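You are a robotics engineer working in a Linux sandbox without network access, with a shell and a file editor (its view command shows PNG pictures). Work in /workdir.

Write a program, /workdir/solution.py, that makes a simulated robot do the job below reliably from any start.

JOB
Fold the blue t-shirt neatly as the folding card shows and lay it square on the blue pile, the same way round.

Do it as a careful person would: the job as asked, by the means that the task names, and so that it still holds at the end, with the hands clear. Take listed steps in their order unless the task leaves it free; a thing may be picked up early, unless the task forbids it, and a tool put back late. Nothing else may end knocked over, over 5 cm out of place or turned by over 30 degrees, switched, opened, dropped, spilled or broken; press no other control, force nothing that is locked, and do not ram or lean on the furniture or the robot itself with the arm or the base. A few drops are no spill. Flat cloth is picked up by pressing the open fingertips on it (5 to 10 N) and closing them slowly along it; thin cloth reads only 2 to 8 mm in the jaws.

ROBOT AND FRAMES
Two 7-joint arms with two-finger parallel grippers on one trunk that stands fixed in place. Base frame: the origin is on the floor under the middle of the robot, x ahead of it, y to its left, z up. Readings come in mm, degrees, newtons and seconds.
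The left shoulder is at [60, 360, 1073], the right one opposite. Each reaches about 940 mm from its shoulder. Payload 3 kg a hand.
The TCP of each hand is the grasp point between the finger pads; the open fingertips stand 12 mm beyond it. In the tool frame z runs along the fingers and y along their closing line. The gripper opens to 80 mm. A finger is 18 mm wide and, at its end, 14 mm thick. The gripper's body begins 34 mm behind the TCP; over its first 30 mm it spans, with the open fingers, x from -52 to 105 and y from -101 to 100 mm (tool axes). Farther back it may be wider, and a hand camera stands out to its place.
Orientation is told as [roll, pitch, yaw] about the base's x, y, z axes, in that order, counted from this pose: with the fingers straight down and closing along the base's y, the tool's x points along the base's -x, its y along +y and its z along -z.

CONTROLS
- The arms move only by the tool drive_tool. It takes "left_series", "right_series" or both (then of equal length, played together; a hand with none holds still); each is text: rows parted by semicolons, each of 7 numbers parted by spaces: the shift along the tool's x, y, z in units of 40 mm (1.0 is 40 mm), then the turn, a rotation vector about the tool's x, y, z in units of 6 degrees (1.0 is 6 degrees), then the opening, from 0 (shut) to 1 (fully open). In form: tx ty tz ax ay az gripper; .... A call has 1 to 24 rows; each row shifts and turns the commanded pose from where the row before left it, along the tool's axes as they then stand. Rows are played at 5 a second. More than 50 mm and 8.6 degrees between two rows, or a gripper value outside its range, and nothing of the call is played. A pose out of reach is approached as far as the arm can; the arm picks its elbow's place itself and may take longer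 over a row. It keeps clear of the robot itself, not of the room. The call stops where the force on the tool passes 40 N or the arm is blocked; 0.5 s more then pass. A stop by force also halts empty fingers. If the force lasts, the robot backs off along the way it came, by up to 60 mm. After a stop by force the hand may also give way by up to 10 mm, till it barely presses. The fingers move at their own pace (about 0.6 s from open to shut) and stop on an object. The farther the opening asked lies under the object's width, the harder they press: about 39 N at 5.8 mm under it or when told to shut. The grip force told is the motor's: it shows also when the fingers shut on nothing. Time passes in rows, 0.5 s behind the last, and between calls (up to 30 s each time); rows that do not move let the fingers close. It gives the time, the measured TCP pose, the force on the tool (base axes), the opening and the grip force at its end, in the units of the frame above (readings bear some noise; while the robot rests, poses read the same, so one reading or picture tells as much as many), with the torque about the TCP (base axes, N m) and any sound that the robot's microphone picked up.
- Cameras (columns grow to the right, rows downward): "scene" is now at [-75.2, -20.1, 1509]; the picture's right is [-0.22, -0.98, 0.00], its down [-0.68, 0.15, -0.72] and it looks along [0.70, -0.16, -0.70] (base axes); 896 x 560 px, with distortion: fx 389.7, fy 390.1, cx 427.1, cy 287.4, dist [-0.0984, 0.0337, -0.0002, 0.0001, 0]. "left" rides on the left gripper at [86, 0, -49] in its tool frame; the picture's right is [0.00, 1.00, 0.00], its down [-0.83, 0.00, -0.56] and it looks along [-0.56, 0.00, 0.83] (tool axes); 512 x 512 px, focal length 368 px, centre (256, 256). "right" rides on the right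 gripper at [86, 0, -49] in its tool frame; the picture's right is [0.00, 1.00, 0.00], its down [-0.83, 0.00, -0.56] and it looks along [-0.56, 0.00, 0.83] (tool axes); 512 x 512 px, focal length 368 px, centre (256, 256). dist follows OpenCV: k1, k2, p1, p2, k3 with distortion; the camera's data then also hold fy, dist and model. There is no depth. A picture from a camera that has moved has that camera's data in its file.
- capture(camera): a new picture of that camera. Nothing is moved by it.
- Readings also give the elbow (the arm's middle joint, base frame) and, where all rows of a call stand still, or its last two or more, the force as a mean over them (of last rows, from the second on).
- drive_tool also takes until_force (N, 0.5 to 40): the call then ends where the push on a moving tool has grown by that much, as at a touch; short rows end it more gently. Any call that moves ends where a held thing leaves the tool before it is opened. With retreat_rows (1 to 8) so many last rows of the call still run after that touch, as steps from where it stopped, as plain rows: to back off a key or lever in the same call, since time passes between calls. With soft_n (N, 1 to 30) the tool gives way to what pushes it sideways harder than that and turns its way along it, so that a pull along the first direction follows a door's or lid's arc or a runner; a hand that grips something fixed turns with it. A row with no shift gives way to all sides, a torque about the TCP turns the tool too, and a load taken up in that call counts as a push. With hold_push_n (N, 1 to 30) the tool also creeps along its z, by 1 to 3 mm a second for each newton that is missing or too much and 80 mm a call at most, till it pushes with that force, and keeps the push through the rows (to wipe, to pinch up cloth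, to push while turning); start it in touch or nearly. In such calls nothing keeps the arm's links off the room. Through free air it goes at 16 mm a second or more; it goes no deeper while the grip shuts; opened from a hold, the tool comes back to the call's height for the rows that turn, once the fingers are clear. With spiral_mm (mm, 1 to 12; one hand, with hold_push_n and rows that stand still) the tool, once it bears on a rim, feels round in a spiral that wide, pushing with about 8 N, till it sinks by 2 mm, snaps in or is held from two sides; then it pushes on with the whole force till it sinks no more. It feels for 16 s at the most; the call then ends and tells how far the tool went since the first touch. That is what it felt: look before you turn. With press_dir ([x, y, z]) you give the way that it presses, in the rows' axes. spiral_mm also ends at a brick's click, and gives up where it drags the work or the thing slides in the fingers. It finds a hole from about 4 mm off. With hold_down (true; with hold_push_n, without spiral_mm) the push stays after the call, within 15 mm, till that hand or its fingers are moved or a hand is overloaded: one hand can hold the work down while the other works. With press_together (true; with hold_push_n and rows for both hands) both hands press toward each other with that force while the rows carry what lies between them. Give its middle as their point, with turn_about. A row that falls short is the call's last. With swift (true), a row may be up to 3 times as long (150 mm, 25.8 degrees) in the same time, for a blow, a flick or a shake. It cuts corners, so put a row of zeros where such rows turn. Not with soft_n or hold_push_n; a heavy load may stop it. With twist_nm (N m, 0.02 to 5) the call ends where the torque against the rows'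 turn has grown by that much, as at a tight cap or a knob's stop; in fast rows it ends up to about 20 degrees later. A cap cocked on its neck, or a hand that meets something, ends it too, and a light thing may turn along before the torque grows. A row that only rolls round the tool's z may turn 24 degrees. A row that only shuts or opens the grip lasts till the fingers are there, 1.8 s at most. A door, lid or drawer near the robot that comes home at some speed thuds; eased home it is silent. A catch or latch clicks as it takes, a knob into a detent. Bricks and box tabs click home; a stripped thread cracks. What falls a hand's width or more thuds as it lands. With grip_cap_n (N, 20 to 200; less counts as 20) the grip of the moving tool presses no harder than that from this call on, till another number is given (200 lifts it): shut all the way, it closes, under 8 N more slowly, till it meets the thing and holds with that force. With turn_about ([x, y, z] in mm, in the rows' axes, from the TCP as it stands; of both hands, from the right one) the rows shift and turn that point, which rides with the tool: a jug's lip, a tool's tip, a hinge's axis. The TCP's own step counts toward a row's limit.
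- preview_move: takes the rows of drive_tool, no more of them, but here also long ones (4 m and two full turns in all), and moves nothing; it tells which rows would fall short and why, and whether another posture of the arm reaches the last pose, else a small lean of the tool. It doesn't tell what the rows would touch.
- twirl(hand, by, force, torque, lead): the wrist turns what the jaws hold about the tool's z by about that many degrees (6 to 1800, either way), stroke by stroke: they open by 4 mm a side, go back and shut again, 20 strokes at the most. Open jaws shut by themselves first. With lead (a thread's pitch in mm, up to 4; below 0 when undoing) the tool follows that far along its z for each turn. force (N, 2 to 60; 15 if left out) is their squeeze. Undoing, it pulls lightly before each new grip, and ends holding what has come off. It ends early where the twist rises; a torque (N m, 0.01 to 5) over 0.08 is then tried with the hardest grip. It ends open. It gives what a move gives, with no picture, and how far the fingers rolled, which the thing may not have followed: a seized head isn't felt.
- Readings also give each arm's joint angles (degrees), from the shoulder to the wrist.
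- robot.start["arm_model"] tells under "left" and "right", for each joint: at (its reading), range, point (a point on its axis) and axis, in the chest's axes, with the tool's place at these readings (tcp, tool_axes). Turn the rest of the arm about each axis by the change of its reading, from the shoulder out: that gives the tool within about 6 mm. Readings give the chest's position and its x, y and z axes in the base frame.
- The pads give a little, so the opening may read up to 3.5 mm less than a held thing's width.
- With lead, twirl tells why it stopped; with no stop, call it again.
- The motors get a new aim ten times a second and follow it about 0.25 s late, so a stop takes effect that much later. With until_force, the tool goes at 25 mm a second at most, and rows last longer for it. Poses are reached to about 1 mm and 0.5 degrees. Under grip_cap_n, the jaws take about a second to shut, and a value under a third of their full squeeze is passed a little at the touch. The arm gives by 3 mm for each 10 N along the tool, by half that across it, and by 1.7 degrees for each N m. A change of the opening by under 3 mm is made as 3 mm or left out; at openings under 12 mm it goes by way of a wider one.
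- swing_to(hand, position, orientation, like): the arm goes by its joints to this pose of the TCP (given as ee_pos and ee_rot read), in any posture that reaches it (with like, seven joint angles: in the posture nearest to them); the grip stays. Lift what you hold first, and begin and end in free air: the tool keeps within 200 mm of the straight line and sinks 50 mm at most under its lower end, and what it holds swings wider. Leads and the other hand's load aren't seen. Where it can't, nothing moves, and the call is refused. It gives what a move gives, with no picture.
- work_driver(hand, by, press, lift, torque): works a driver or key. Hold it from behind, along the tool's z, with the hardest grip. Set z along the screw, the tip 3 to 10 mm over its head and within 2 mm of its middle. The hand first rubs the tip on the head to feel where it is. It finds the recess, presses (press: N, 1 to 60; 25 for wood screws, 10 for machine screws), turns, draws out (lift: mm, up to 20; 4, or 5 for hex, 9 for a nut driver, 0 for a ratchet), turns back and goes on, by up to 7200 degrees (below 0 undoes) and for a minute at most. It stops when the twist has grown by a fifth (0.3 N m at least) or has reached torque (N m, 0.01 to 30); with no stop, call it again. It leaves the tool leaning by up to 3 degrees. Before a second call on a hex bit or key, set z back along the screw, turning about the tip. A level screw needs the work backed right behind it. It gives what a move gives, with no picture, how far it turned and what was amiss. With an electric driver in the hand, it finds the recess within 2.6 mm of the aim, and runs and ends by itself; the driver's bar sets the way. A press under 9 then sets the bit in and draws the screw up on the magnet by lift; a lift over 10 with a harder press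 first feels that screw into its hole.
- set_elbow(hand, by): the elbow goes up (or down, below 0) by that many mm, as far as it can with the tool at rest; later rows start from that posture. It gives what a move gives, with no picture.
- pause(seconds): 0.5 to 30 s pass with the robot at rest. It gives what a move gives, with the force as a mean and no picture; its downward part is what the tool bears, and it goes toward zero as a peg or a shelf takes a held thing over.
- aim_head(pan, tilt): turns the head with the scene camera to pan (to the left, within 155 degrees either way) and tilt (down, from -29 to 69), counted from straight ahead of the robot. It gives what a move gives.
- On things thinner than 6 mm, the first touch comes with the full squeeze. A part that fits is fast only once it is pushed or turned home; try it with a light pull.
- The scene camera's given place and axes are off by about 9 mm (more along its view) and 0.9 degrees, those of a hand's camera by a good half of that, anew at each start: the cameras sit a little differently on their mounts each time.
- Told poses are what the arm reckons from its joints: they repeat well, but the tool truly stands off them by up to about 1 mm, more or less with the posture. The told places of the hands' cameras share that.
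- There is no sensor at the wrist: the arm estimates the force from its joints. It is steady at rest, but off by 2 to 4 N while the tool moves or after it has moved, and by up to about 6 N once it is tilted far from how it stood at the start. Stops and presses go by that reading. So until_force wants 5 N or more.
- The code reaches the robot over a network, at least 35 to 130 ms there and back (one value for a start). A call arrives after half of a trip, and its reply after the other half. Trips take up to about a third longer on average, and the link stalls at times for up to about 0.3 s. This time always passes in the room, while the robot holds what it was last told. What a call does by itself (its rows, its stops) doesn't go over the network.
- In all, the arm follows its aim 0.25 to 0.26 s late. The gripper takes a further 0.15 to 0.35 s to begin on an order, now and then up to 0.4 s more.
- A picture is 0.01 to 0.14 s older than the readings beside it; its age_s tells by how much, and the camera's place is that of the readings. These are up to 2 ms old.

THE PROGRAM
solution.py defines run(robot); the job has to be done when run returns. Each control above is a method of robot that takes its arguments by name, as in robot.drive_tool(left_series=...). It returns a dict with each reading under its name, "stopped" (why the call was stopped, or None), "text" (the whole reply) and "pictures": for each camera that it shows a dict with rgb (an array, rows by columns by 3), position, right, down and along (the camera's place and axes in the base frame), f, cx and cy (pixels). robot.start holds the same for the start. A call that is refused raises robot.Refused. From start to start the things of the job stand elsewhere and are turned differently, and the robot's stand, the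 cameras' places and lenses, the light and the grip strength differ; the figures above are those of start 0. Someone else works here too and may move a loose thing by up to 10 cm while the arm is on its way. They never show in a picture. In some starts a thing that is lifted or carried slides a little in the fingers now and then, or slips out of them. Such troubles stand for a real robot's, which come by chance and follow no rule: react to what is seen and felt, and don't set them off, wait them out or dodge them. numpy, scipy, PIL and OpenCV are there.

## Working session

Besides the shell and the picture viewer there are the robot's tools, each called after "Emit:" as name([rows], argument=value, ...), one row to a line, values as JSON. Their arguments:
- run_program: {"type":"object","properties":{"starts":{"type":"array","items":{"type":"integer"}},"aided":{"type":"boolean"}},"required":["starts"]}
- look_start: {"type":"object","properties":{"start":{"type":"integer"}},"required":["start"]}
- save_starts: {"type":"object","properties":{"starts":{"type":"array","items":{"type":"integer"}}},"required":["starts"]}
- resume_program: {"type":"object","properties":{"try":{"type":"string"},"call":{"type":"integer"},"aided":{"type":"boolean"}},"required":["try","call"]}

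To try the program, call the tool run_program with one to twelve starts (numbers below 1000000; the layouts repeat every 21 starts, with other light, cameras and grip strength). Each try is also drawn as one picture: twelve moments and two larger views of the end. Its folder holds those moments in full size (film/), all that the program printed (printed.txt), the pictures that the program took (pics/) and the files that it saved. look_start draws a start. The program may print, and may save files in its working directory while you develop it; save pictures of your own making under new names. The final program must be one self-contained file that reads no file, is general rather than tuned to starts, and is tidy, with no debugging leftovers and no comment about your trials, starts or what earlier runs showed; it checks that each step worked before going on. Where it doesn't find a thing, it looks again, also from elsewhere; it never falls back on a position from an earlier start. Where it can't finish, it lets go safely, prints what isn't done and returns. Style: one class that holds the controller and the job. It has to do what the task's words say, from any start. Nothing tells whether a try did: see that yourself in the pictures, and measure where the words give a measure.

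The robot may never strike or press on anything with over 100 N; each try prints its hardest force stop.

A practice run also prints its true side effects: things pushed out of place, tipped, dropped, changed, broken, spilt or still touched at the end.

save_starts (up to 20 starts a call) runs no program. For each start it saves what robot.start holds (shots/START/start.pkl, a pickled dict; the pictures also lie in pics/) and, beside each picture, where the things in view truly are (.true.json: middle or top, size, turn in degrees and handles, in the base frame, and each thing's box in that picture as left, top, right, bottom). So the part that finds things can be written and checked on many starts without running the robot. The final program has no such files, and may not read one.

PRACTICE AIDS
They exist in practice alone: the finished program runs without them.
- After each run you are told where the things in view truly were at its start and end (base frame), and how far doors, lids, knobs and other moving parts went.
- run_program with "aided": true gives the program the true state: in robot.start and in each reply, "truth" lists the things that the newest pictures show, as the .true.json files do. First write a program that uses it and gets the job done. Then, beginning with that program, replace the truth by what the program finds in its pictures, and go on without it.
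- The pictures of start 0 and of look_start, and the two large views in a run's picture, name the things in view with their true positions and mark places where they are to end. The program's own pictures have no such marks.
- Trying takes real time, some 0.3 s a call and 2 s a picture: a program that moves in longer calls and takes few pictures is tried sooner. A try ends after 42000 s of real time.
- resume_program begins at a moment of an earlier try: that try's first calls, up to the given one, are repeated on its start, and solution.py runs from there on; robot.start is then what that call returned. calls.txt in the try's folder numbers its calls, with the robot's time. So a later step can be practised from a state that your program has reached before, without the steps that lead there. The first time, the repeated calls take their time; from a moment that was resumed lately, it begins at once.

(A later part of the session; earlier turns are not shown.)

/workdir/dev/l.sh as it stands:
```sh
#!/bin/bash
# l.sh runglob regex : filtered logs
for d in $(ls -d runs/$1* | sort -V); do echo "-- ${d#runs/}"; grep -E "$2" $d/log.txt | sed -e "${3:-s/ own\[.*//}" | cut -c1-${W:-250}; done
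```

View /workdir/pics/a.jpg

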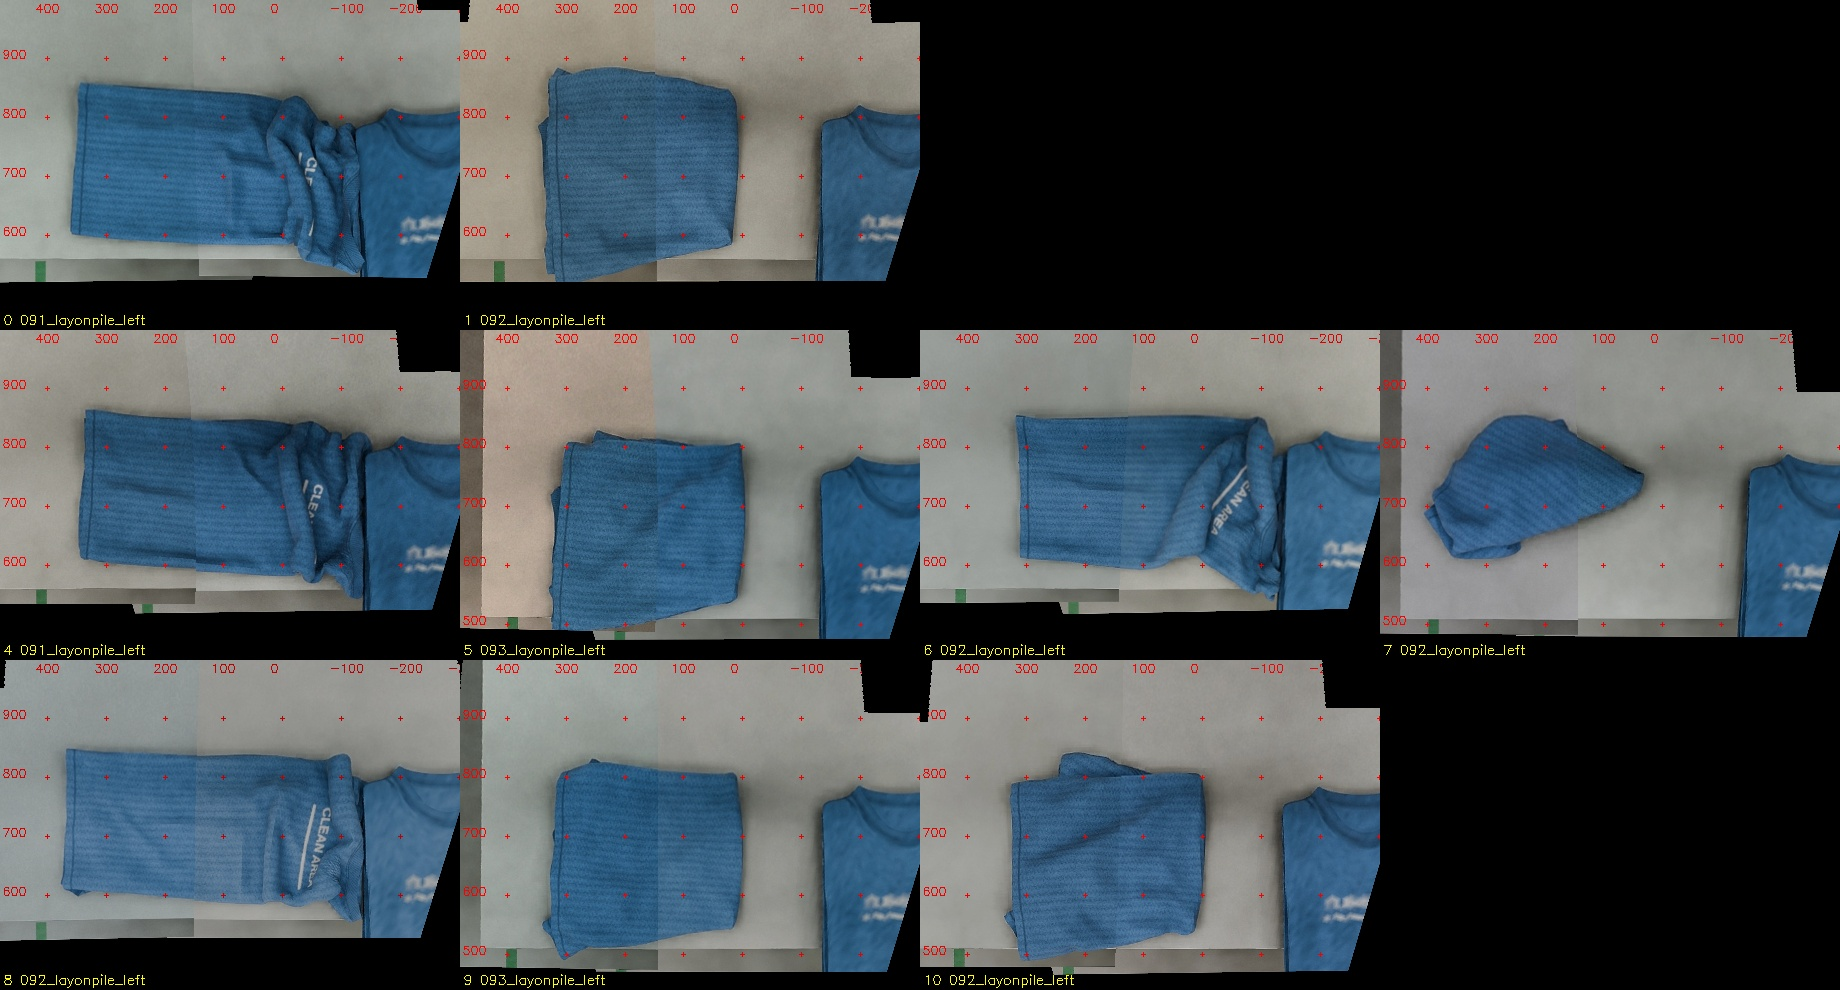

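View /workdir/pics/b.jpg

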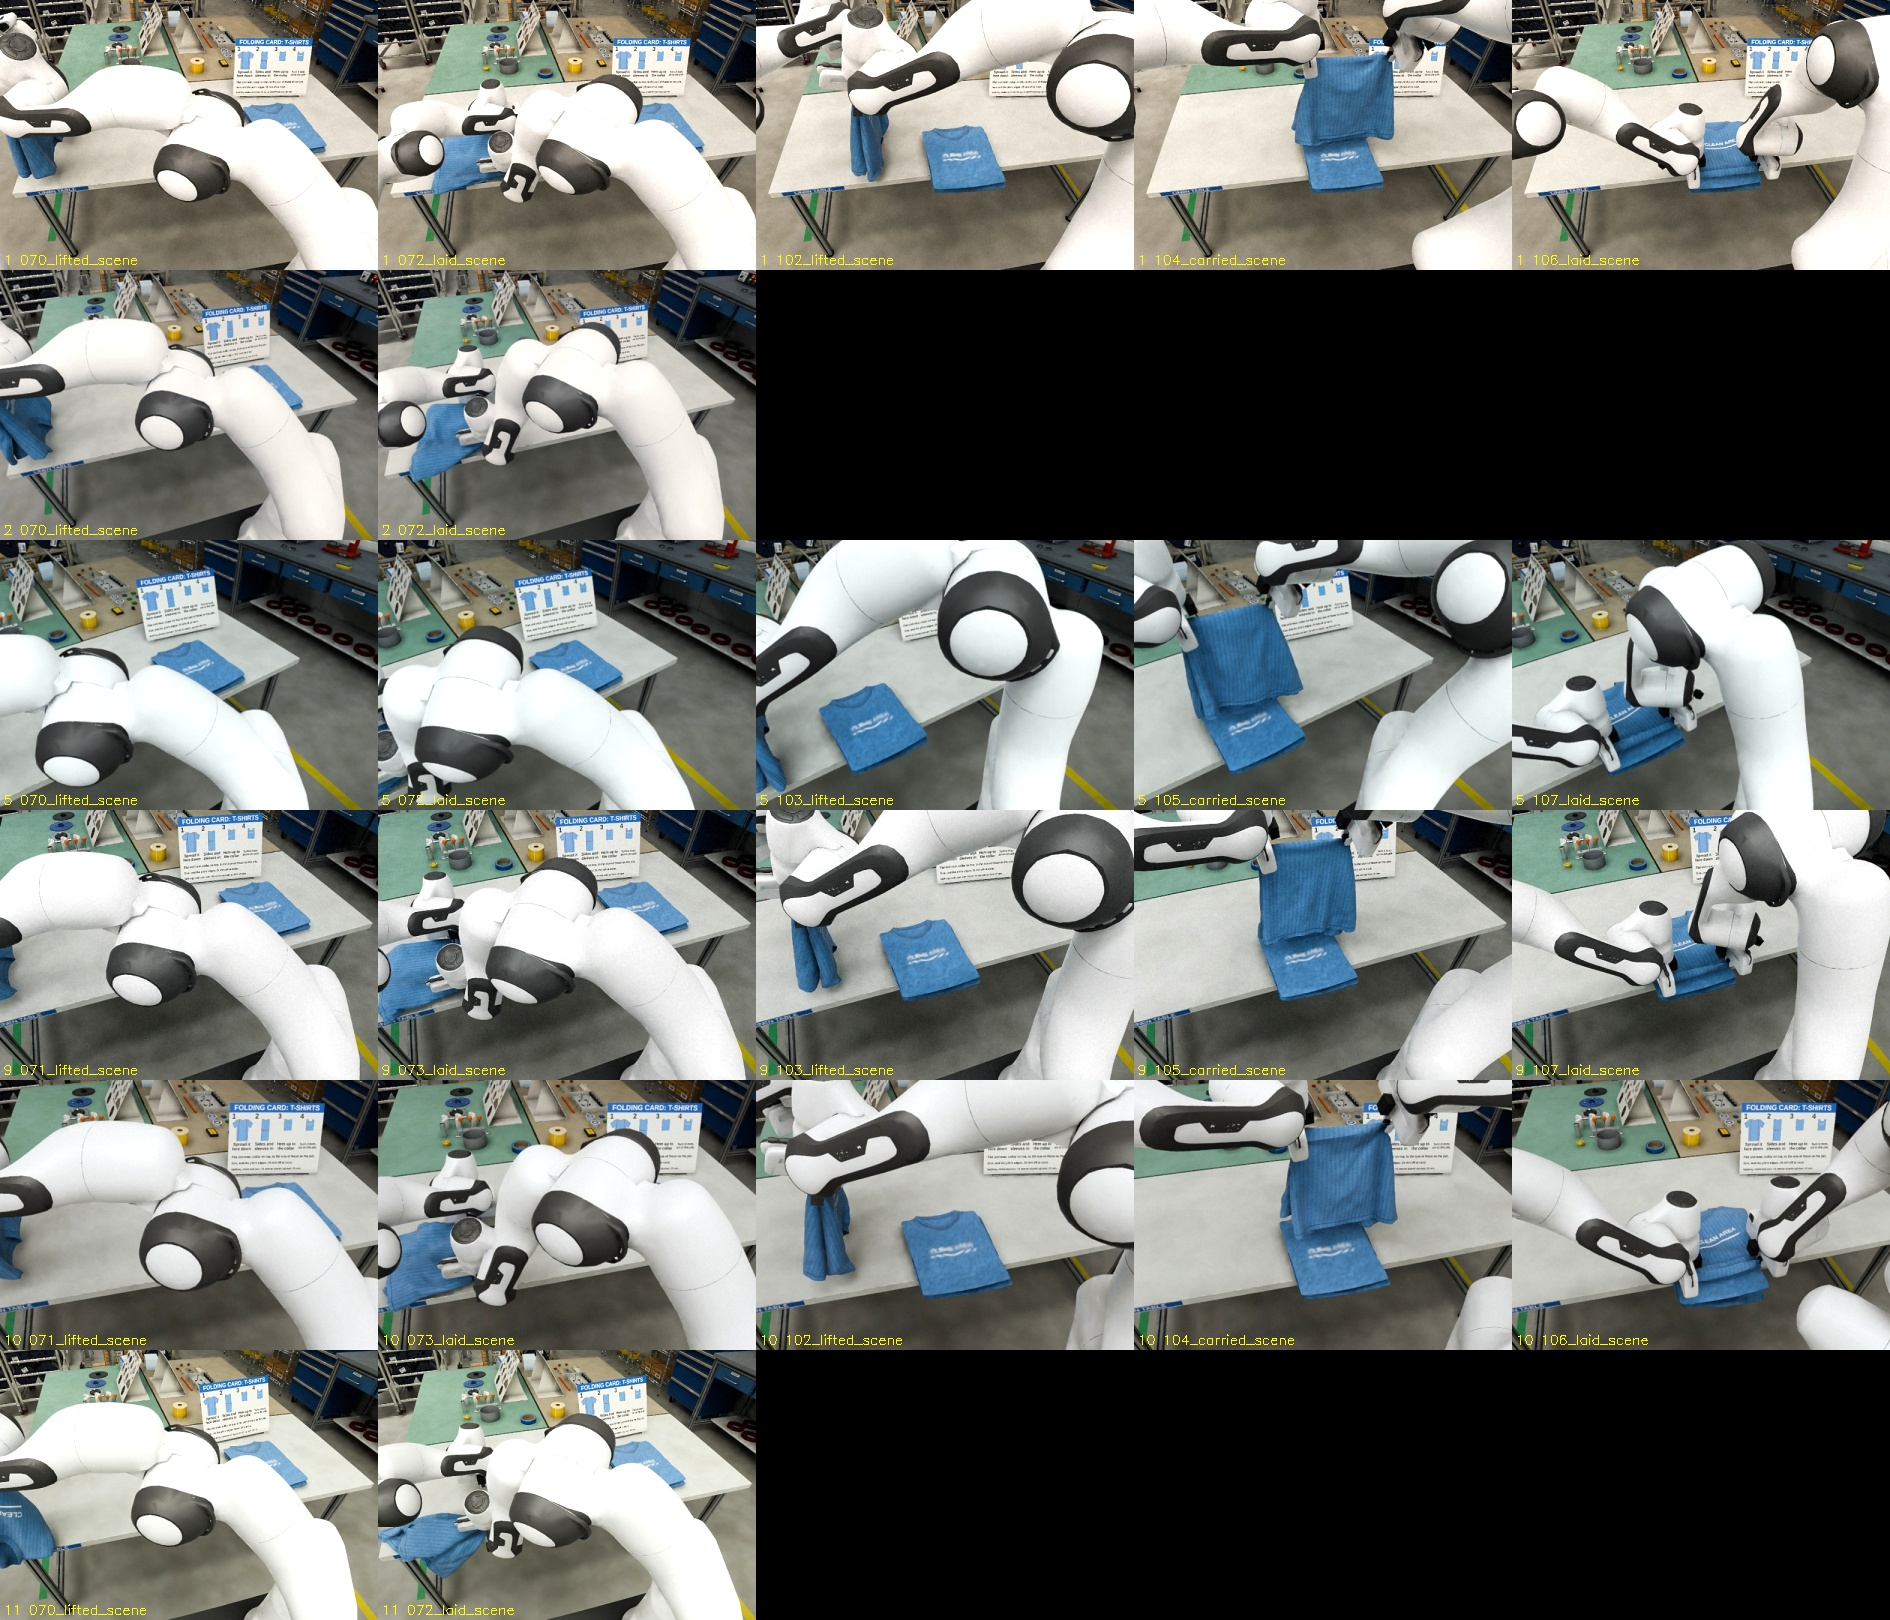

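```bash
cd /workdir
python dev/s.py 025_start1,025_start5,025_start9,025_start10 'returnpile_right@1,final_right' 6 300; W=420 dev/l.sh 025_start10 'dragged|== lay|== fetch|== ret|pressed' 's/ J\[[^]]*\]\[[^]]*\]//; s/ own.*top/ top/' | tail -7;  W=420 dev/l.sh 025_start5 'dragged|== lay|== fetch|== ret|laid' 's/ J\[[^]]*\]\[[^]]*\]//; s/ own.*neck/ neck/' | tail -6; O=b python dev/s.py 025_start3,025_start1,025_start6,025_start0 'takeside_left,pinched_left@0' 4 330
```

```text
84 dragged t114.8 L[502,449,1102] w23.5 R[597,-258,787] w78.3 top782 F[2,-6,14] folded blue [604,-267,767]/None folded blue [611,-283,749]/None @03:03
89 == fetch_pile t118.4 L[502,449,1102] w23.5 R[580,-194,1113] w79.7 top782 F[0,0,0] folded blue [604,-267,769]/None folded blue [611,-283,749]/None @03:04
97 pressed t129.1 L[791,29,765] w63.7 R[542,40,769] w63.7 F-1,-0 @03:05
107 == lay_on_pile t147.5 L[423,-153,922] w24.0 R[432,-402,926] w23.5 top817 F[1,0,0] folded blue [570,-265,769]/None folded blue [587,-280,705]/None @03:13
116 pressed t161.2 L[500,450,1097] w24.0 R[589,-276,796] w79.9 F-2,16 @03:14
117 dragged t164.4 L[501,450,1097] w24.0 R[709,-656,765] w79.7 top797 F[-2,2,6] folding card[1043,-763,879]/None folded blue [587,-280,705]/None folded blue [570,-265,769]/None @03:16
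118 == return_pile t165.2 L[502,449,1097] w24.0 R[708,-657,858] w79.9 top800 F[0,0,-1] folding card[1043,-763,879]/None folded blue [587,-280,705]/None folded blue [570,-265,769]/None @03:16
84 dragged t124.6 L[500,451,1096] w24.2 R[598,-256,788] w79.4 neck[655,322,742] o0.29 top784 F[2,-9,13] folded blue [604,-266,767]/None folded blue [610,-275,749]/None @03:06
89 == fetch_pile t127.7 L[501,451,1096] w24.2 R[580,-194,1114] w80.0 neck[655,322,742] o0.29 top784 F[0,-1,2] folded blue [603,-265,769]/None folded blue [609,-274,749]/None @03:07
107 laid t154.6 L[469,-143,811] w6.7 R[474,-397,812] w1.9 neck[793,-249,759] o0.33 top830 @03:14
108 == lay_on_pile t158.1 L[430,-144,925] w23.7 R[434,-397,926] w24.0 neck[792,-249,757] o0.34 top813 F[1,0,1] folded blue [597,-266,769]/None folded blue [603,-275,749]/None @03:15
118 dragged t173.2 L[500,450,1098] w23.7 R[710,-703,796] w80.0 neck[879,-673,752] o0.33 top818 F[0,9,24] folded blue [683,-666,769]/None folded blue [689,-675,749]/None @03:17
119 == return_pile t174.0 L[502,448,1098] w23.7 R[706,-705,879] w79.8 neck[879,-673,752] o0.33 top816 F[1,0,0] folded blue [683,-666,769]/None folded blue [689,-675,749]/None @03:18
```

View /workdir/pics/a.jpg

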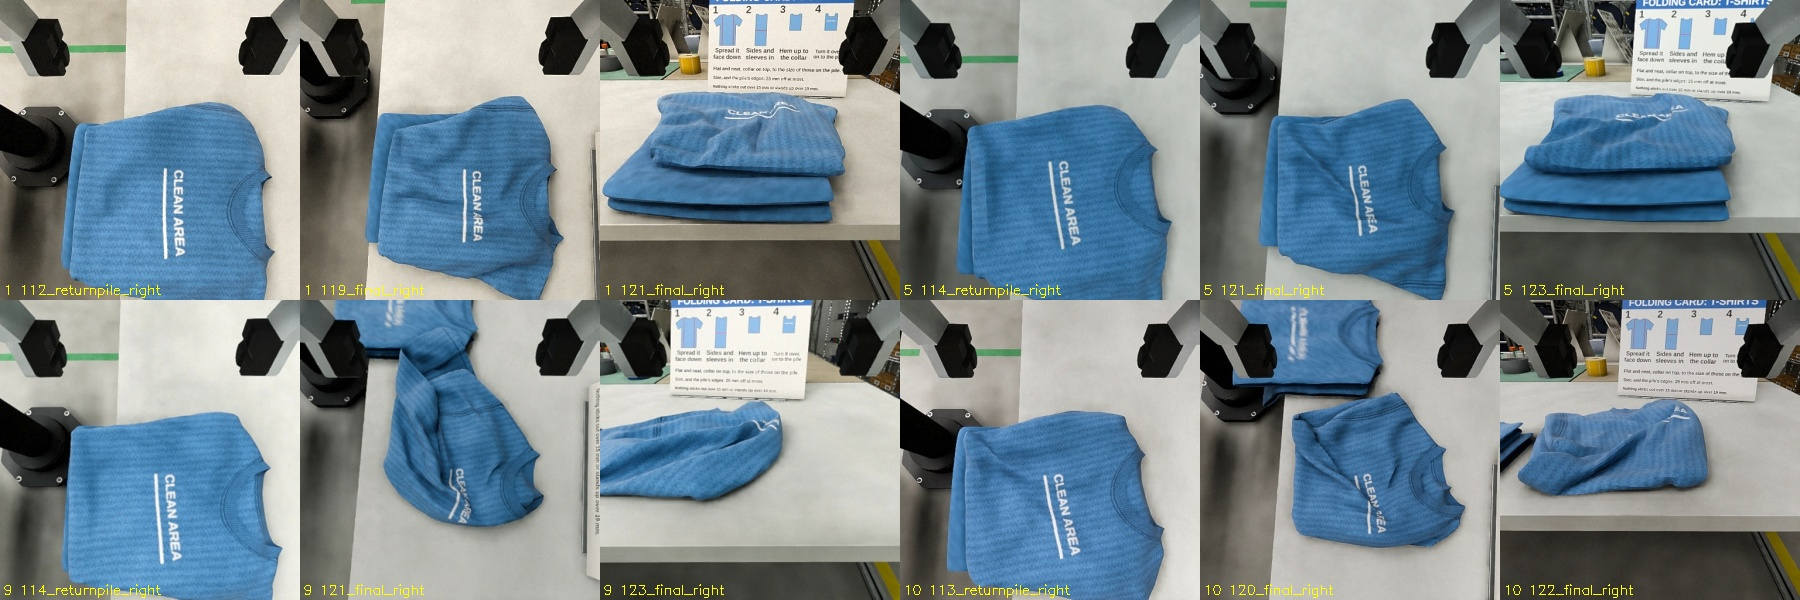

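View /workdir/pics/b.jpg

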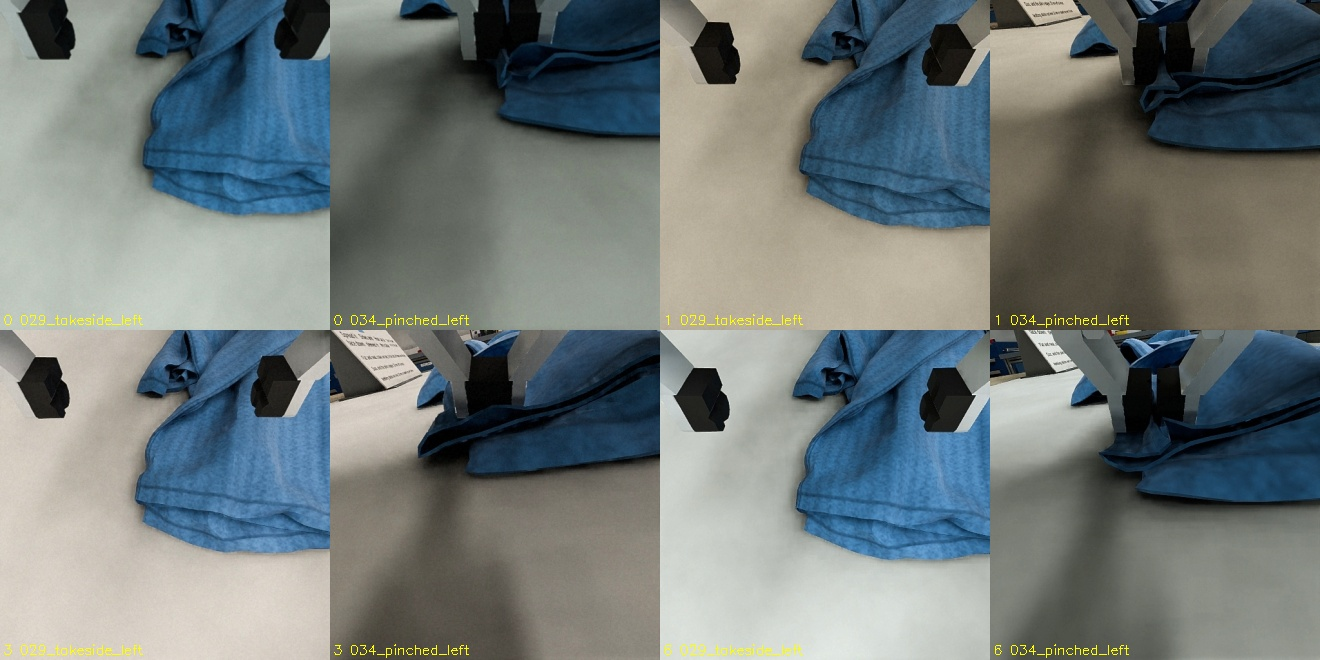

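```bash
cd /workdir; cat dev/r7.py; W=200 dev/l.sh 021 '.' 's/ J\[[^]]*\]\[[^]]*\]//; s/ own.*top[0-9]*//' | grep -v "survey\|calib\|front" | head -120; W=420 dev/l.sh 025_start10 '^(9[0-9]|10[0-9]) ' 's/ own.*neck/ neck/'; grep -o '"name": "[a-z -]*"' -h runs/025_start10/pics/*.true.json 2>/dev/null | sort | uniq -c
```

```text
def run(robot):
    s = Dev(Spy(robot)); s.shots=(); s.save=lambda:0
    s.stages('survey'); s.table=740.0; s.find_pile()
    i = lambda v: str(np.round(v,1).tolist()).replace(' ', '')
    def tell(tag):
        l=s.state; s.log('%s R%s rot%s F%s M%s %s | %s' % (tag,i(l['right_ee_pos']),i(l['right_ee_rot']),i(l['right_force']),i(l['right_moment']),' '.join(i(t.get('centre',t.get('top',t.get('middle',0)))) for t in s.robot.truth if 'folded' in t['name']), (l['stopped'] or '')[:60]))
    s.log(str([t for t in s.robot.truth if 'folded' in t['name']]))
    s.move(left=[(s.at((640,300),160),s.attitude(0)),(s.at((640,300),40),)]); s.move(left=(s.at((640,300),-15),),step=5,turn=8,until_force=6); s.table=s.measured('left')[0][2]-12; s.move(left=((500,450,1100),)); s.log('table %.1f'%s.table)
    y0=s.heap[:,1].min()-235
    V={3:[(32,7.5,30,1,'go'),(32,7.5,30,1,'all'),(32,7.5,12,1,'all')],7:[(32,7.5,30,1,'all'),(32,7.5,30,1,'go'),(10,5,30,1,'all')],17:[(32,7.5,30,0,'all'),(42,8,30,1,'all'),(32,7.5,12,1,'all')],
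       5:[(10,5,30,1,'all'),(32,7.5,12,1,'go'),(32,5,30,1,'all')],11:[(32,7.5,12,1,'all'),(32,7.5,30,0,'all'),(20,5,30,1,'all')],1:[(42,8,30,1,'all'),(32,5,30,1,'go'),(32,7.5,30,.5,'all')]}[START]
    for lean,tip,step,op,mode in V:
        s.log('--- %s'%((lean,tip,step,op,mode),))
        start,goal=s.pile[0],np.array([720.,y0]); top=39+12
        s.move(right=[(s.at(start,top+70),s.attitude(45),1.0),(s.at(start,top+20),)]); s.move(right=(s.at(start,top-15),),step=5,turn=8,until_force=6)
        s.play({'right':[(*s.aim['right'],1.0)]*2},hold_push_n=14)
        s.move(right=[(s.aim['right'][0]+(*(goal-start)*t,0),) for t in (.05,1)],step=35,turn=8,hold_push_n=14); tell('dragged')
        s.move(right=(s.aim['right'][0]+100*UP,)); s.pile=goal,*s.pile[1:]; s.find_pile(); s.relax('right')
        centre,turn,_,width=s.pile; inward=-s.heading(turn+90); axes=s.attitude(turn+90,lean,turn-90)
        tips=s.at(centre,tip)-(width/2+6)*inward-12*axes[:,2]
        s.move(right=[(tips-30*inward+130*UP,axes,op),(tips-30*inward+25*UP,)]); s.move(right=[(tips-22*inward+3*UP,),(tips-12*inward,)],step=30,turn=8); tell('beside')
        for d in ([240] if mode=='all' else [10,40,70,100,130,160,190,220,240]):
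            ok=s.move(right=(tips+d*inward,),step=step,turn=8); tell('d%d'%d)
            if not ok: break
        s.tag='push'; s.look('right')
        p=s.measured('right')[0]; s.move(right=[(p-30*inward+5*UP,),(p-40*inward+150*UP,)])
        s.pile=(p+inward*(width/2+15))[:2],*s.pile[1:]; s.find_pile(); s.log(str(s.pile))
-- 021_start1
[{'name': 'folded blue t-shirt', 'centre': [772.0, -670.0, 769.0], 'size': [286.0, 372.0, 20.0], 'yaw': -91.0, 'tilt': 0, 'foot_top_z': [760.0, 779.0]}, {'name': 'folded blue t-shirt', 'centre': [778.
table 740.1
--- (42, 8, 30, 1, 'all')
dragged R[724.3,-694.2,787.4] rot[0.0,-0.2,45.0] F[8.0,1.5,11.9] M[0.4,0.5,-0.1] [725.0,-690.0,767.0] [731.0,-698.0,749.0] | 
   SHORT call 14 {'right': ([724.0, -694.0, 887.0], [719.0, -696.0, 873.0])} 
beside R[723.8,-525.9,755.1] rot[0.0,42.1,91.3] F[0.5,2.2,-0.5] M[0.0,0.1,-0.1] [725.0,-690.0,769.0] [731.0,-698.0,749.0] | 
   SHORT call 21 {'right': ([731.0, -776.0, 757.0], [724.0, -536.0, 755.0])} stopped in row 2 (right hand): the force on the tool passed its limit at 40 N (the readings are from after the stop); the c
d240 R[723.5,-536.0,755.2] rot[0.0,42.2,91.2] F[1.2,-0.3,-4.0] M[0.0,0.0,-0.1] [727.0,-703.0,769.0] [734.0,-709.0,749.0] | stopped in row 2 (right hand): the force on the tool passed 
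(array([ 732.1, -703.4]), 2.683774948120117, 351.76999612647273, 281.2536750378255)
--- (32, 5, 30, 1, 'go')
dragged R[725.0,-695.9,787.7] rot[0.0,-0.2,45.3] F[6.4,-4.5,9.0] M[0.4,0.4,0.1] [718.0,-696.0,767.0] [725.0,-702.0,749.0] | 
   SHORT call 32 {'right': ([725.0, -696.0, 888.0], [722.0, -694.0, 874.0])} 
beside R[714.5,-532.6,758.0] rot[-0.1,31.9,92.7] F[0.6,0.8,-3.5] M[-0.1,0.1,0.1] [717.0,-696.0,769.0] [724.0,-702.0,749.0] | 
d10 R[716.1,-554.1,758.3] rot[-0.1,31.9,92.7] F[-1.2,-0.6,-4.0] M[-0.0,-0.0,0.1] [718.0,-704.0,769.0] [724.0,-709.0,749.0] | 
d40 R[717.4,-584.4,758.6] rot[-0.1,32.0,92.7] F[0.0,1.5,-4.0] M[-0.2,0.0,-0.1] [720.0,-735.0,769.0] [724.0,-737.0,749.0] | 
d70 R[719.5,-613.0,760.4] rot[0.1,32.0,92.7] F[-1.1,3.4,1.6] M[-0.1,0.1,-0.1] [721.0,-763.0,770.0] [725.0,-763.0,749.0] | 
d100 R[721.1,-642.5,761.3] rot[0.0,32.0,92.8] F[0.6,2.4,2.1] M[-0.2,0.3,-0.0] [723.0,-793.0,769.0] [728.0,-792.0,749.0] | 
d130 R[723.2,-671.3,762.0] rot[-0.4,32.3,92.7] F[1.0,8.8,13.0] M[-0.2,0.4,-0.2] [725.0,-823.0,769.0] [730.0,-820.0,749.0] | 
   SHORT call 44 {'right': ([722.0, -704.0, 755.0], [726.0, -696.0, 762.0])} stopped in row 2 (right hand): the force on the tool passed its limit at 40 N (the readings are from after the stop); the c
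d160 R[725.6,-695.5,762.4] rot[-0.9,32.6,92.4] F[-2.3,2.5,1.2] M[-0.2,0.0,-0.0] [734.0,-843.0,749.0] [729.0,-848.0,769.0] | stopped in row 2 (right hand): the force on the tool passed 
(array([ 732.7, -847.7]), 4.899092674255371, 349.6892071455404, 277.58217649368385)
--- (32, 7.5, 30, 0.5, 'all')
dragged R[725.8,-701.9,795.1] rot[-9.1,-1.3,45.5] F[2.4,-8.9,20.2] M[0.7,0.9,0.4] [722.0,-703.0,767.0] [727.0,-698.0,749.0] | 
   SHORT call 55 {'right': ([726.0, -702.0, 895.0], [722.0, -695.0, 875.0])} 
beside R[710.0,-538.4,759.9] rot[-0.1,32.0,94.6] F[-0.6,0.1,-2.4] M[0.1,-0.1,0.0] [724.0,-695.0,749.0] [719.0,-700.0,769.0] | 
   SHORT call 62 {'right': ([731.0, -788.0, 758.0], [717.0, -607.0, 764.0])} stopped in row 4 (right hand): the force on the tool passed its limit at 40 N (the readings are from after the stop); the c
d240 R[717.0,-607.4,764.1] rot[-0.2,32.1,94.5] F[-1.2,0.0,-2.9] M[-0.0,-0.1,0.0] [732.0,-752.0,749.0] [726.0,-760.0,769.0] | stopped in row 4 (right hand): the force on the tool passed 
(array([ 731.2, -760. ]), 6.030008316040039, 355.17879600044944, 281.97341749632324)
-- 021_start3
[{'name': 'folded blue t-shirt', 'centre': [780.0, -671.0, 769.0], 'size': [286.0, 372.0, 20.0], 'yaw': -89.0, 'tilt': 0, 'foot_top_z': [760.0, 779.0]}, {'name': 'folded blue t-shirt', 'centre': [786.
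table 740.2
--- (32, 7.5, 30, 1, 'go')
dragged R[724.8,-693.1,787.7] rot[0.0,-0.5,44.9] F[6.6,0.7,11.4] M[0.1,0.1,0.0] [723.0,-692.0,767.0] [729.0,-699.0,749.0] | 
   SHORT call 14 {'right': ([725.0, -693.0, 888.0], [720.0, -694.0, 875.0])} 
beside R[721.9,-529.0,755.8] rot[-0.2,31.9,90.9] F[1.5,-0.5,0.0] M[0.1,0.1,0.1] [722.0,-692.0,769.0] [728.0,-700.0,749.0] | 
d10 R[723.0,-551.2,756.3] rot[-0.2,31.8,90.9] F[0.5,-2.2,-0.3] M[0.3,-0.0,0.1] [722.0,-700.0,769.0] [729.0,-706.0,749.0] | 
d40 R[722.7,-581.1,756.1] rot[-0.2,31.9,90.9] F[0.1,-1.7,1.4] M[0.3,-0.0,0.2] [723.0,-730.0,769.0] [727.0,-735.0,749.0] | 
d70 R[723.4,-611.2,756.3] rot[-0.2,31.8,90.9] F[1.0,-2.1,0.2] M[0.2,0.0,0.0] [723.0,-760.0,769.0] [728.0,-765.0,749.0] | 
d100 R[723.7,-641.6,755.5] rot[-0.1,31.8,91.0] F[1.1,-1.1,1.2] M[0.2,0.1,0.1] [723.0,-790.0,769.0] [728.0,-795.0,749.0] | 
d130 R[725.1,-670.3,756.0] rot[-0.1,31.8,91.0] F[-2.3,4.2,7.3] M[0.0,0.4,-0.2] [723.0,-819.0,769.0] [728.0,-824.0,749.0] | 
d160 R[724.9,-701.5,755.5] rot[-0.2,31.8,90.9] F[-1.9,-0.2,-0.3] M[0.0,-0.4,0.2] [724.0,-850.0,769.0] [729.0,-855.0,749.0] | 
d190 R[725.7,-729.9,756.4] rot[-0.2,31.8,91.0] F[1.1,-0.7,0.3] M[0.2,0.1,-0.2] [724.0,-880.0,769.0] [729.0,-885.0,749.0] | 
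d220 R[726.0,-761.0,756.4] rot[-0.2,31.9,90.9] F[2.7,0.5,0.0] M[0.2,0.3,-0.1] [725.0,-909.0,769.0] [730.0,-914.0,749.0] | 
d240 R[725.9,-781.6,755.7] rot[-0.2,31.8,91.0] F[2.2,-2.2,0.1] M[0.1,0.2,-0.2] [725.0,-930.0,769.0] [730.0,-935.0,749.0] | 
(array([ 728.9, -932.6]), 3.0127875804901123, 351.3032406386111, 280.9795218639348)
--- (32, 7.5, 30, 1, 'all')
   SHORT call 36 {'right': ([729.0, -933.0, 811.0], [727.0, -933.0, 815.0])} stopped in row 4 (right hand): the force on the tool passed its limit at 40 N (the readings are from after the stop); the c
dragged R[734.5,-753.0,813.1] rot[-28.3,-1.2,45.7] F[-2.3,-0.4,1.7] M[-0.2,0.1,0.1] [733.0,-735.0,768.0] [737.0,-738.0,749.0] | stopped in row 8 (right hand): the force on the tool passed 
beside R[727.4,-570.3,758.4] rot[0.2,31.9,93.8] F[1.0,-2.0,0.1] M[0.3,0.2,-0.1] [734.0,-735.0,769.0] [739.0,-739.0,749.0] | 
   SHORT call 47 {'right': ([745.0, -823.0, 758.0], [736.0, -692.0, 762.0])} stopped in row 6 (right hand): the force on the tool passed its limit at 40 N (the readings are from after the stop); the c
d240 R[736.5,-692.0,761.7] rot[0.7,32.1,94.0] F[-0.1,-1.9,-0.4] M[0.2,-0.2,-0.0] [742.0,-844.0,769.0] [746.0,-840.0,749.0] | stopped in row 6 (right hand): the force on the tool passed 
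(array([ 745.6, -845.9]), 5.492324352264404, 352.0110894029942, 279.1930900725416)
--- (32, 7.5, 12, 1, 'all')
dragged R[726.1,-703.3,798.3] rot[-12.5,-1.8,45.8] F[-0.1,-9.3,23.9] M[0.8,0.6,0.2] [723.0,-702.0,767.0] [728.0,-699.0,749.0] | 
   SHORT call 58 {'right': ([726.0, -703.0, 898.0], [722.0, -698.0, 878.0])} 
beside R[708.3,-540.7,756.0] rot[-0.4,32.0,94.9] F[0.4,-1.7,-1.2] M[0.0,-0.0,0.2] [725.0,-696.0,749.0] [721.0,-700.0,769.0] | 
d240 R[731.9,-791.5,756.8] rot[-0.4,31.9,94.9] F[-0.3,0.4,0.3] M[0.2,-0.1,-0.1] [743.0,-944.0,769.0] [747.0,-940.0,749.0] | 
(array([ 746.7, -947.4]), 7.326406955718994, 354.18455581908506, 280.9870752130777)
-- 021_start5
[{'name': 'folded blue t-shirt', 'centre': [710.0, -704.0, 769.0], 'size': [286.0, 372.0, 20.0], 'yaw': -89.0, 'tilt': 0, 'foot_top_z': [760.0, 779.0]}, {'name': 'folded blue t-shirt', 'centre': [716.
table 740.2
--- (10, 5, 30, 1, 'all')
dragged R[717.8,-727.5,789.6] rot[0.0,0.0,45.3] F[-1.4,0.9,6.2] M[-0.0,0.0,-0.1] [717.0,-719.0,768.0] [723.0,-725.0,749.0] | stopped in row 2 (right hand): the force on the tool passed 
beside R[709.2,-558.6,757.0] rot[0.0,10.1,91.4] F[2.0,-0.5,-1.1] M[-0.1,0.2,-0.2] [717.0,-719.0,769.0] [723.0,-725.0,749.0] | 
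d240 R[717.2,-810.7,756.3] rot[0.2,9.9,91.5] F[-0.8,-0.6,-1.2] M[-0.2,-0.2,-0.0] [722.0,-962.0,769.0] [727.0,-962.0,749.0] | 
(array([ 719.9, -965.2]), 3.2245211601257324, 354.9863841227883, 281.07541691371)
--- (32, 7.5, 12, 1, 'go')
dragged R[736.0,-832.7,819.5] rot[-37.8,-0.3,45.6] F[-1.3,-1.3,4.6] M[-0.1,0.1,-0.0] [742.0,-822.0,768.0] [746.0,-820.0,749.0] | stopped in row 7 (right hand): the force on the tool passed 
beside R[730.5,-657.6,757.4] rot[-0.1,31.7,93.0] F[1.5,0.3,-1.4] M[-0.3,-0.1,-0.2] [742.0,-823.0,769.0] [746.0,-821.0,749.0] | 
d10 R[731.2,-680.5,757.1] rot[-0.1,31.7,93.0] F[-0.6,0.9,1.3] M[0.1,-0.2,0.0] [742.0,-834.0,769.0] [747.0,-832.0,749.0] | 
d40 R[732.4,-710.3,757.3] rot[-0.1,31.7,93.0] F[0.3,0.6,0.3] M[-0.1,0.0,-0.0] [744.0,-864.0,769.0] [748.0,-862.0,749.0] | 
d70 R[733.7,-739.9,757.4] rot[-0.1,31.7,93.0] F[0.3,2.1,-0.1] M[-0.2,0.0,0.0] [745.0,-893.0,769.0] [750.0,-892.0,749.0] | 
d100 R[735.9,-770.5,757.7] rot[-0.1,31.7,92.9] F[-0.9,1.6,1.0] M[-0.1,0.0,-0.0] [747.0,-923.0,769.0] [752.0,-922.0,749.0] | 
d130 R[737.5,-799.4,757.1] rot[-0.1,31.6,93.0] F[-0.4,1.0,1.1] M[-0.2,-0.1,-0.0] [748.0,-952.0,769.0] [753.0,-951.0,749.0] | 
d160 R[739.3,-829.9,757.5] rot[-0.2,31.7,93.0] F[-1.6,-0.8,0.7] M[-0.1,-0.4,0.0] [750.0,-983.0,769.0] [754.0,-982.0,749.0] | 
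d190 R[740.9,-859.6,757.3] rot[-0.2,31.7,93.0] F[0.0,0.3,-0.6] M[-0.1,-0.1,-0.0] [751.0,-1012.0,769.0] [756.0,-1011.0,749.0] | 
d220 R[742.6,-889.0,761.8] rot[-8.8,37.9,87.8] F[-3.5,7.0,7.5] M[-0.0,0.6,-0.2] [753.0,-1043.0,772.0] [757.0,-1039.0,749.0] | 
   SHORT call 49 {'right': ([745.0, -911.0, 758.0], [743.0, -901.0, 764.0])} stopped in row 2 (right hand): the force on the tool passed its limit at 40 N (the readings are from after the stop); the c
d240 R[743.2,-901.2,764.4] rot[-13.1,40.8,84.9] F[-1.8,2.3,1.7] M[-0.1,0.1,-0.1] [757.0,-1051.0,749.0] [754.0,-1058.0,772.0] | stopped in row 2 (right hand): the force on the tool passed 
(array([  768.4, -1059.5]), 4.513988018035889, 325.7233524342107, 282.148410887056)
--- (32, 5, 30, 1, 'all')
   SHORT call 56 {'right': ([768.0, -1060.0, 811.0], [744.0, -1001.0, 1037.0])} right hand out of reach, approached as far as the arm can: row 2 (row 2: the arm is stretched; short by 54.0 mm and 13.0
dragged R[719.9,-728.9,988.2] rot[-64.0,32.7,45.6] F[-0.9,-0.1,-1.2] M[-0.2,-0.3,0.0] [754.0,-1058.0,769.0] [757.0,-1051.0,749.0] | 
-- 021_start7
[{'name': 'folded blue t-shirt', 'centre': [716.0, -699.0, 769.0], 'size': [286.0, 372.0, 20.0], 'yaw': -90.0, 'tilt': 0, 'foot_top_z': [760.0, 779.0]}, {'name': 'folded blue t-shirt', 'centre': [722.
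table 740.2
--- (32, 7.5, 30, 1, 'all')
dragged R[721.3,-737.7,787.6] rot[-0.1,0.1,45.4] F[-1.1,2.5,11.5] M[0.2,0.2,0.1] [719.0,-722.0,767.0] [724.0,-727.0,749.0] | 
   SHORT call 20 {'right': ([713.0, -564.0, 758.0], [711.0, -564.0, 756.0])} stopped in row 3 (right hand): the force on the tool passed its limit at 40 N (the readings are from after the stop); the c
beside R[710.9,-563.8,755.5] rot[-0.3,32.1,92.2] F[0.2,1.8,1.7] M[-0.2,-0.0,0.0] [719.0,-722.0,769.0] [724.0,-727.0,749.0] | stopped in row 3 (right hand): the force on the tool passed 
d240 R[725.3,-814.9,757.6] rot[-0.4,32.1,92.2] F[1.6,2.2,2.1] M[0.0,0.2,-0.0] [731.0,-966.0,769.0] [735.0,-968.0,749.0] | 
(array([ 730.6, -972.7]), 3.814074993133545, 350.88778055919505, 278.24902104731757)
--- (32, 7.5, 30, 1, 'go')
   SHORT call 28 {'right': ([731.0, -973.0, 811.0], [733.0, -972.0, 825.0])} stopped in row 4 (right hand): the force on the tool passed its limit at 40 N (the readings are from after the stop); the c
dragged R[747.2,-795.2,824.6] rot[-48.4,-0.8,46.8] F[1.6,6.6,9.8] M[0.0,0.1,-0.2] [751.0,-782.0,768.0] [756.0,-786.0,749.0] | stopped in row 8 (right hand): the force on the tool passed 
beside R[742.8,-626.5,758.7] rot[-0.2,31.9,92.7] F[1.4,3.1,1.4] M[-0.1,-0.0,0.0] [749.0,-785.0,769.0] [755.0,-789.0,749.0] | 
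d10 R[744.0,-647.7,759.7] rot[0.1,31.9,92.8] F[1.1,3.8,2.3] M[-0.2,0.2,0.0] [750.0,-796.0,769.0] [755.0,-800.0,749.0] | 
d40 R[745.3,-676.9,760.3] rot[0.3,32.0,92.8] F[0.8,4.2,6.2] M[-0.2,0.4,-0.0] [751.0,-826.0,769.0] [756.0,-828.0,749.0] | 
   SHORT call 41 {'right': ([745.0, -709.0, 758.0], [747.0, -698.0, 761.0])} stopped in row 1 (right hand): the force on the tool passed its limit at 40 N (the readings are from after the stop); the c
d70 R[746.9,-697.5,760.8] rot[0.5,32.1,92.6] F[1.7,2.8,-0.4] M[-0.2,0.1,-0.1] [752.0,-849.0,769.0] [758.0,-849.0,749.0] | stopped in row 1 (right hand): the force on the tool passed 
(array([ 752.7, -857.6]), 4.429559230804443, 353.5604832950345, 280.4064067835475)
--- (10, 5, 30, 1, 'all')
dragged R[729.0,-746.8,801.9] rot[-16.5,-2.5,45.7] F[2.5,-8.7,26.4] M[0.4,0.7,0.3] [727.0,-740.0,767.0] [733.0,-740.0,749.0] | 
   SHORT call 52 {'right': ([729.0, -747.0, 902.0], [725.0, -740.0, 879.0])} 
beside R[714.1,-587.6,753.9] rot[-0.1,10.3,93.7] F[0.9,2.6,2.2] M[-0.1,0.1,0.2] [725.0,-738.0,769.0] [731.0,-738.0,749.0] | 
   SHORT call 59 {'right': ([731.0, -839.0, 757.0], [722.0, -710.0, 754.0])} stopped in row 6 (right hand): the force on the tool passed its limit at 40 N (the readings are from after the stop); the c
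d240 R[721.9,-710.2,753.9] rot[-0.1,10.3,93.7] F[-0.5,0.1,2.2] M[-0.1,0.0,0.1] [738.0,-860.0,769.0] [744.0,-857.0,749.0] | stopped in row 6 (right hand): the force on the tool passed 
(array([ 737.9, -868.3]), 5.670357704162598, 351.6820431210055, 279.0957046857807)
-- 021_start11
[{'name': 'folded blue t-shirt', 'centre': [752.0, -702.0, 769.0], 'size': [286.0, 372.0, 20.0], 'yaw': -86.0, 'tilt': 0, 'foot_top_z': [760.0, 779.0]}, {'name': 'folded blue t-shirt', 'centre': [757.
table 740.7
--- (32, 7.5, 12, 1, 'all')
dragged R[723.7,-732.9,788.3] rot[-0.2,-0.2,45.0] F[2.3,3.3,12.8] M[0.1,0.2,-0.2] [728.0,-726.0,767.0] [733.0,-730.0,749.0] | 
   SHORT call 14 {'right': ([724.0, -733.0, 888.0], [720.0, -735.0, 876.0])} 
beside R[712.5,-562.5,755.5] rot[-0.2,32.1,93.9] F[0.8,1.8,1.8] M[0.0,0.4,-0.2] [727.0,-726.0,769.0] [732.0,-730.0,749.0] | 
   SHORT call 21 {'right': ([731.0, -813.0, 758.0], [716.0, -622.0, 755.0])} stopped in row 7 (right hand): the force on the tool passed its limit at 40 N (the readings are from after the stop); the c
d240 R[716.5,-622.4,755.4] rot[-0.1,32.1,93.9] F[1.4,-0.7,0.3] M[0.1,0.2,-0.1] [730.0,-772.0,769.0] [735.0,-774.0,749.0] | stopped in row 7 (right hand): the force on the tool passed 
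(array([ 728.6, -773.9]), 5.885987281799316, 353.5488663872481, 283.7948518110893)
--- (32, 7.5, 30, 0, 'all')
-- 025_start10
93 viewed t122.3 L[621,288,1122] w79.9 R[618,-1,1121] w79.7 J[-8,6,16,102,-1,80,8][49,27,-23,75,14,88,25] neck[640,304,745] o0.28 top782 @03:04
96 over t128.1 L[790,29,771] w63.7 R[540,40,774] w63.7 J[11,75,28,48,-34,59,-144][69,42,-26,118,12,9,40] @03:04
97 pressed t129.1 L[791,29,765] w63.7 R[542,40,769] w63.7 J[12,76,28,47,-34,59,-144][68,43,-25,118,12,9,40] F-1,-0 @03:05
100 pinched t134.7 L[792,29,761] w8.4 R[546,40,759] w7.0 J[12,77,28,45,-34,59,-144][67,45,-24,116,12,8,40] F7,6 @03:08
102 lifted t137.5 L[790,85,1115] w7.8 R[544,85,1117] w6.5 J[-4,49,43,51,-19,79,-153][68,7,-26,112,-1,39,44] F[-1,0,-2][0,2,-2] neck[663,80,775] o0.09 top1133 @03:09
104 carried t141.1 L[596,-149,1173] w7.3 R[604,-396,1176] w6.2 J[13,24,40,84,-32,56,-28][55,-28,-55,127,-17,46,-83] neck[599,-279,837] o0.09 top1191 @03:10
106 laid t144.8 L[463,-153,809] w7.3 R[471,-402,811] w6.5 J[19,46,36,102,-38,43,-15][124,-17,-137,151,-36,20,-72] neck[774,-270,752] o0.30 top825 @03:12
107 == lay_on_pile t147.5 L[423,-153,922] w24.0 R[432,-402,926] w23.5 J[14,32,45,109,-28,50,-16][121,25,-122,158,34,41,-122] neck[771,-267,752] o0.32 top817 F[1,0,0] folded blue [570,-265,769]/None folded blue [587,-280,705]/None @03:13
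```

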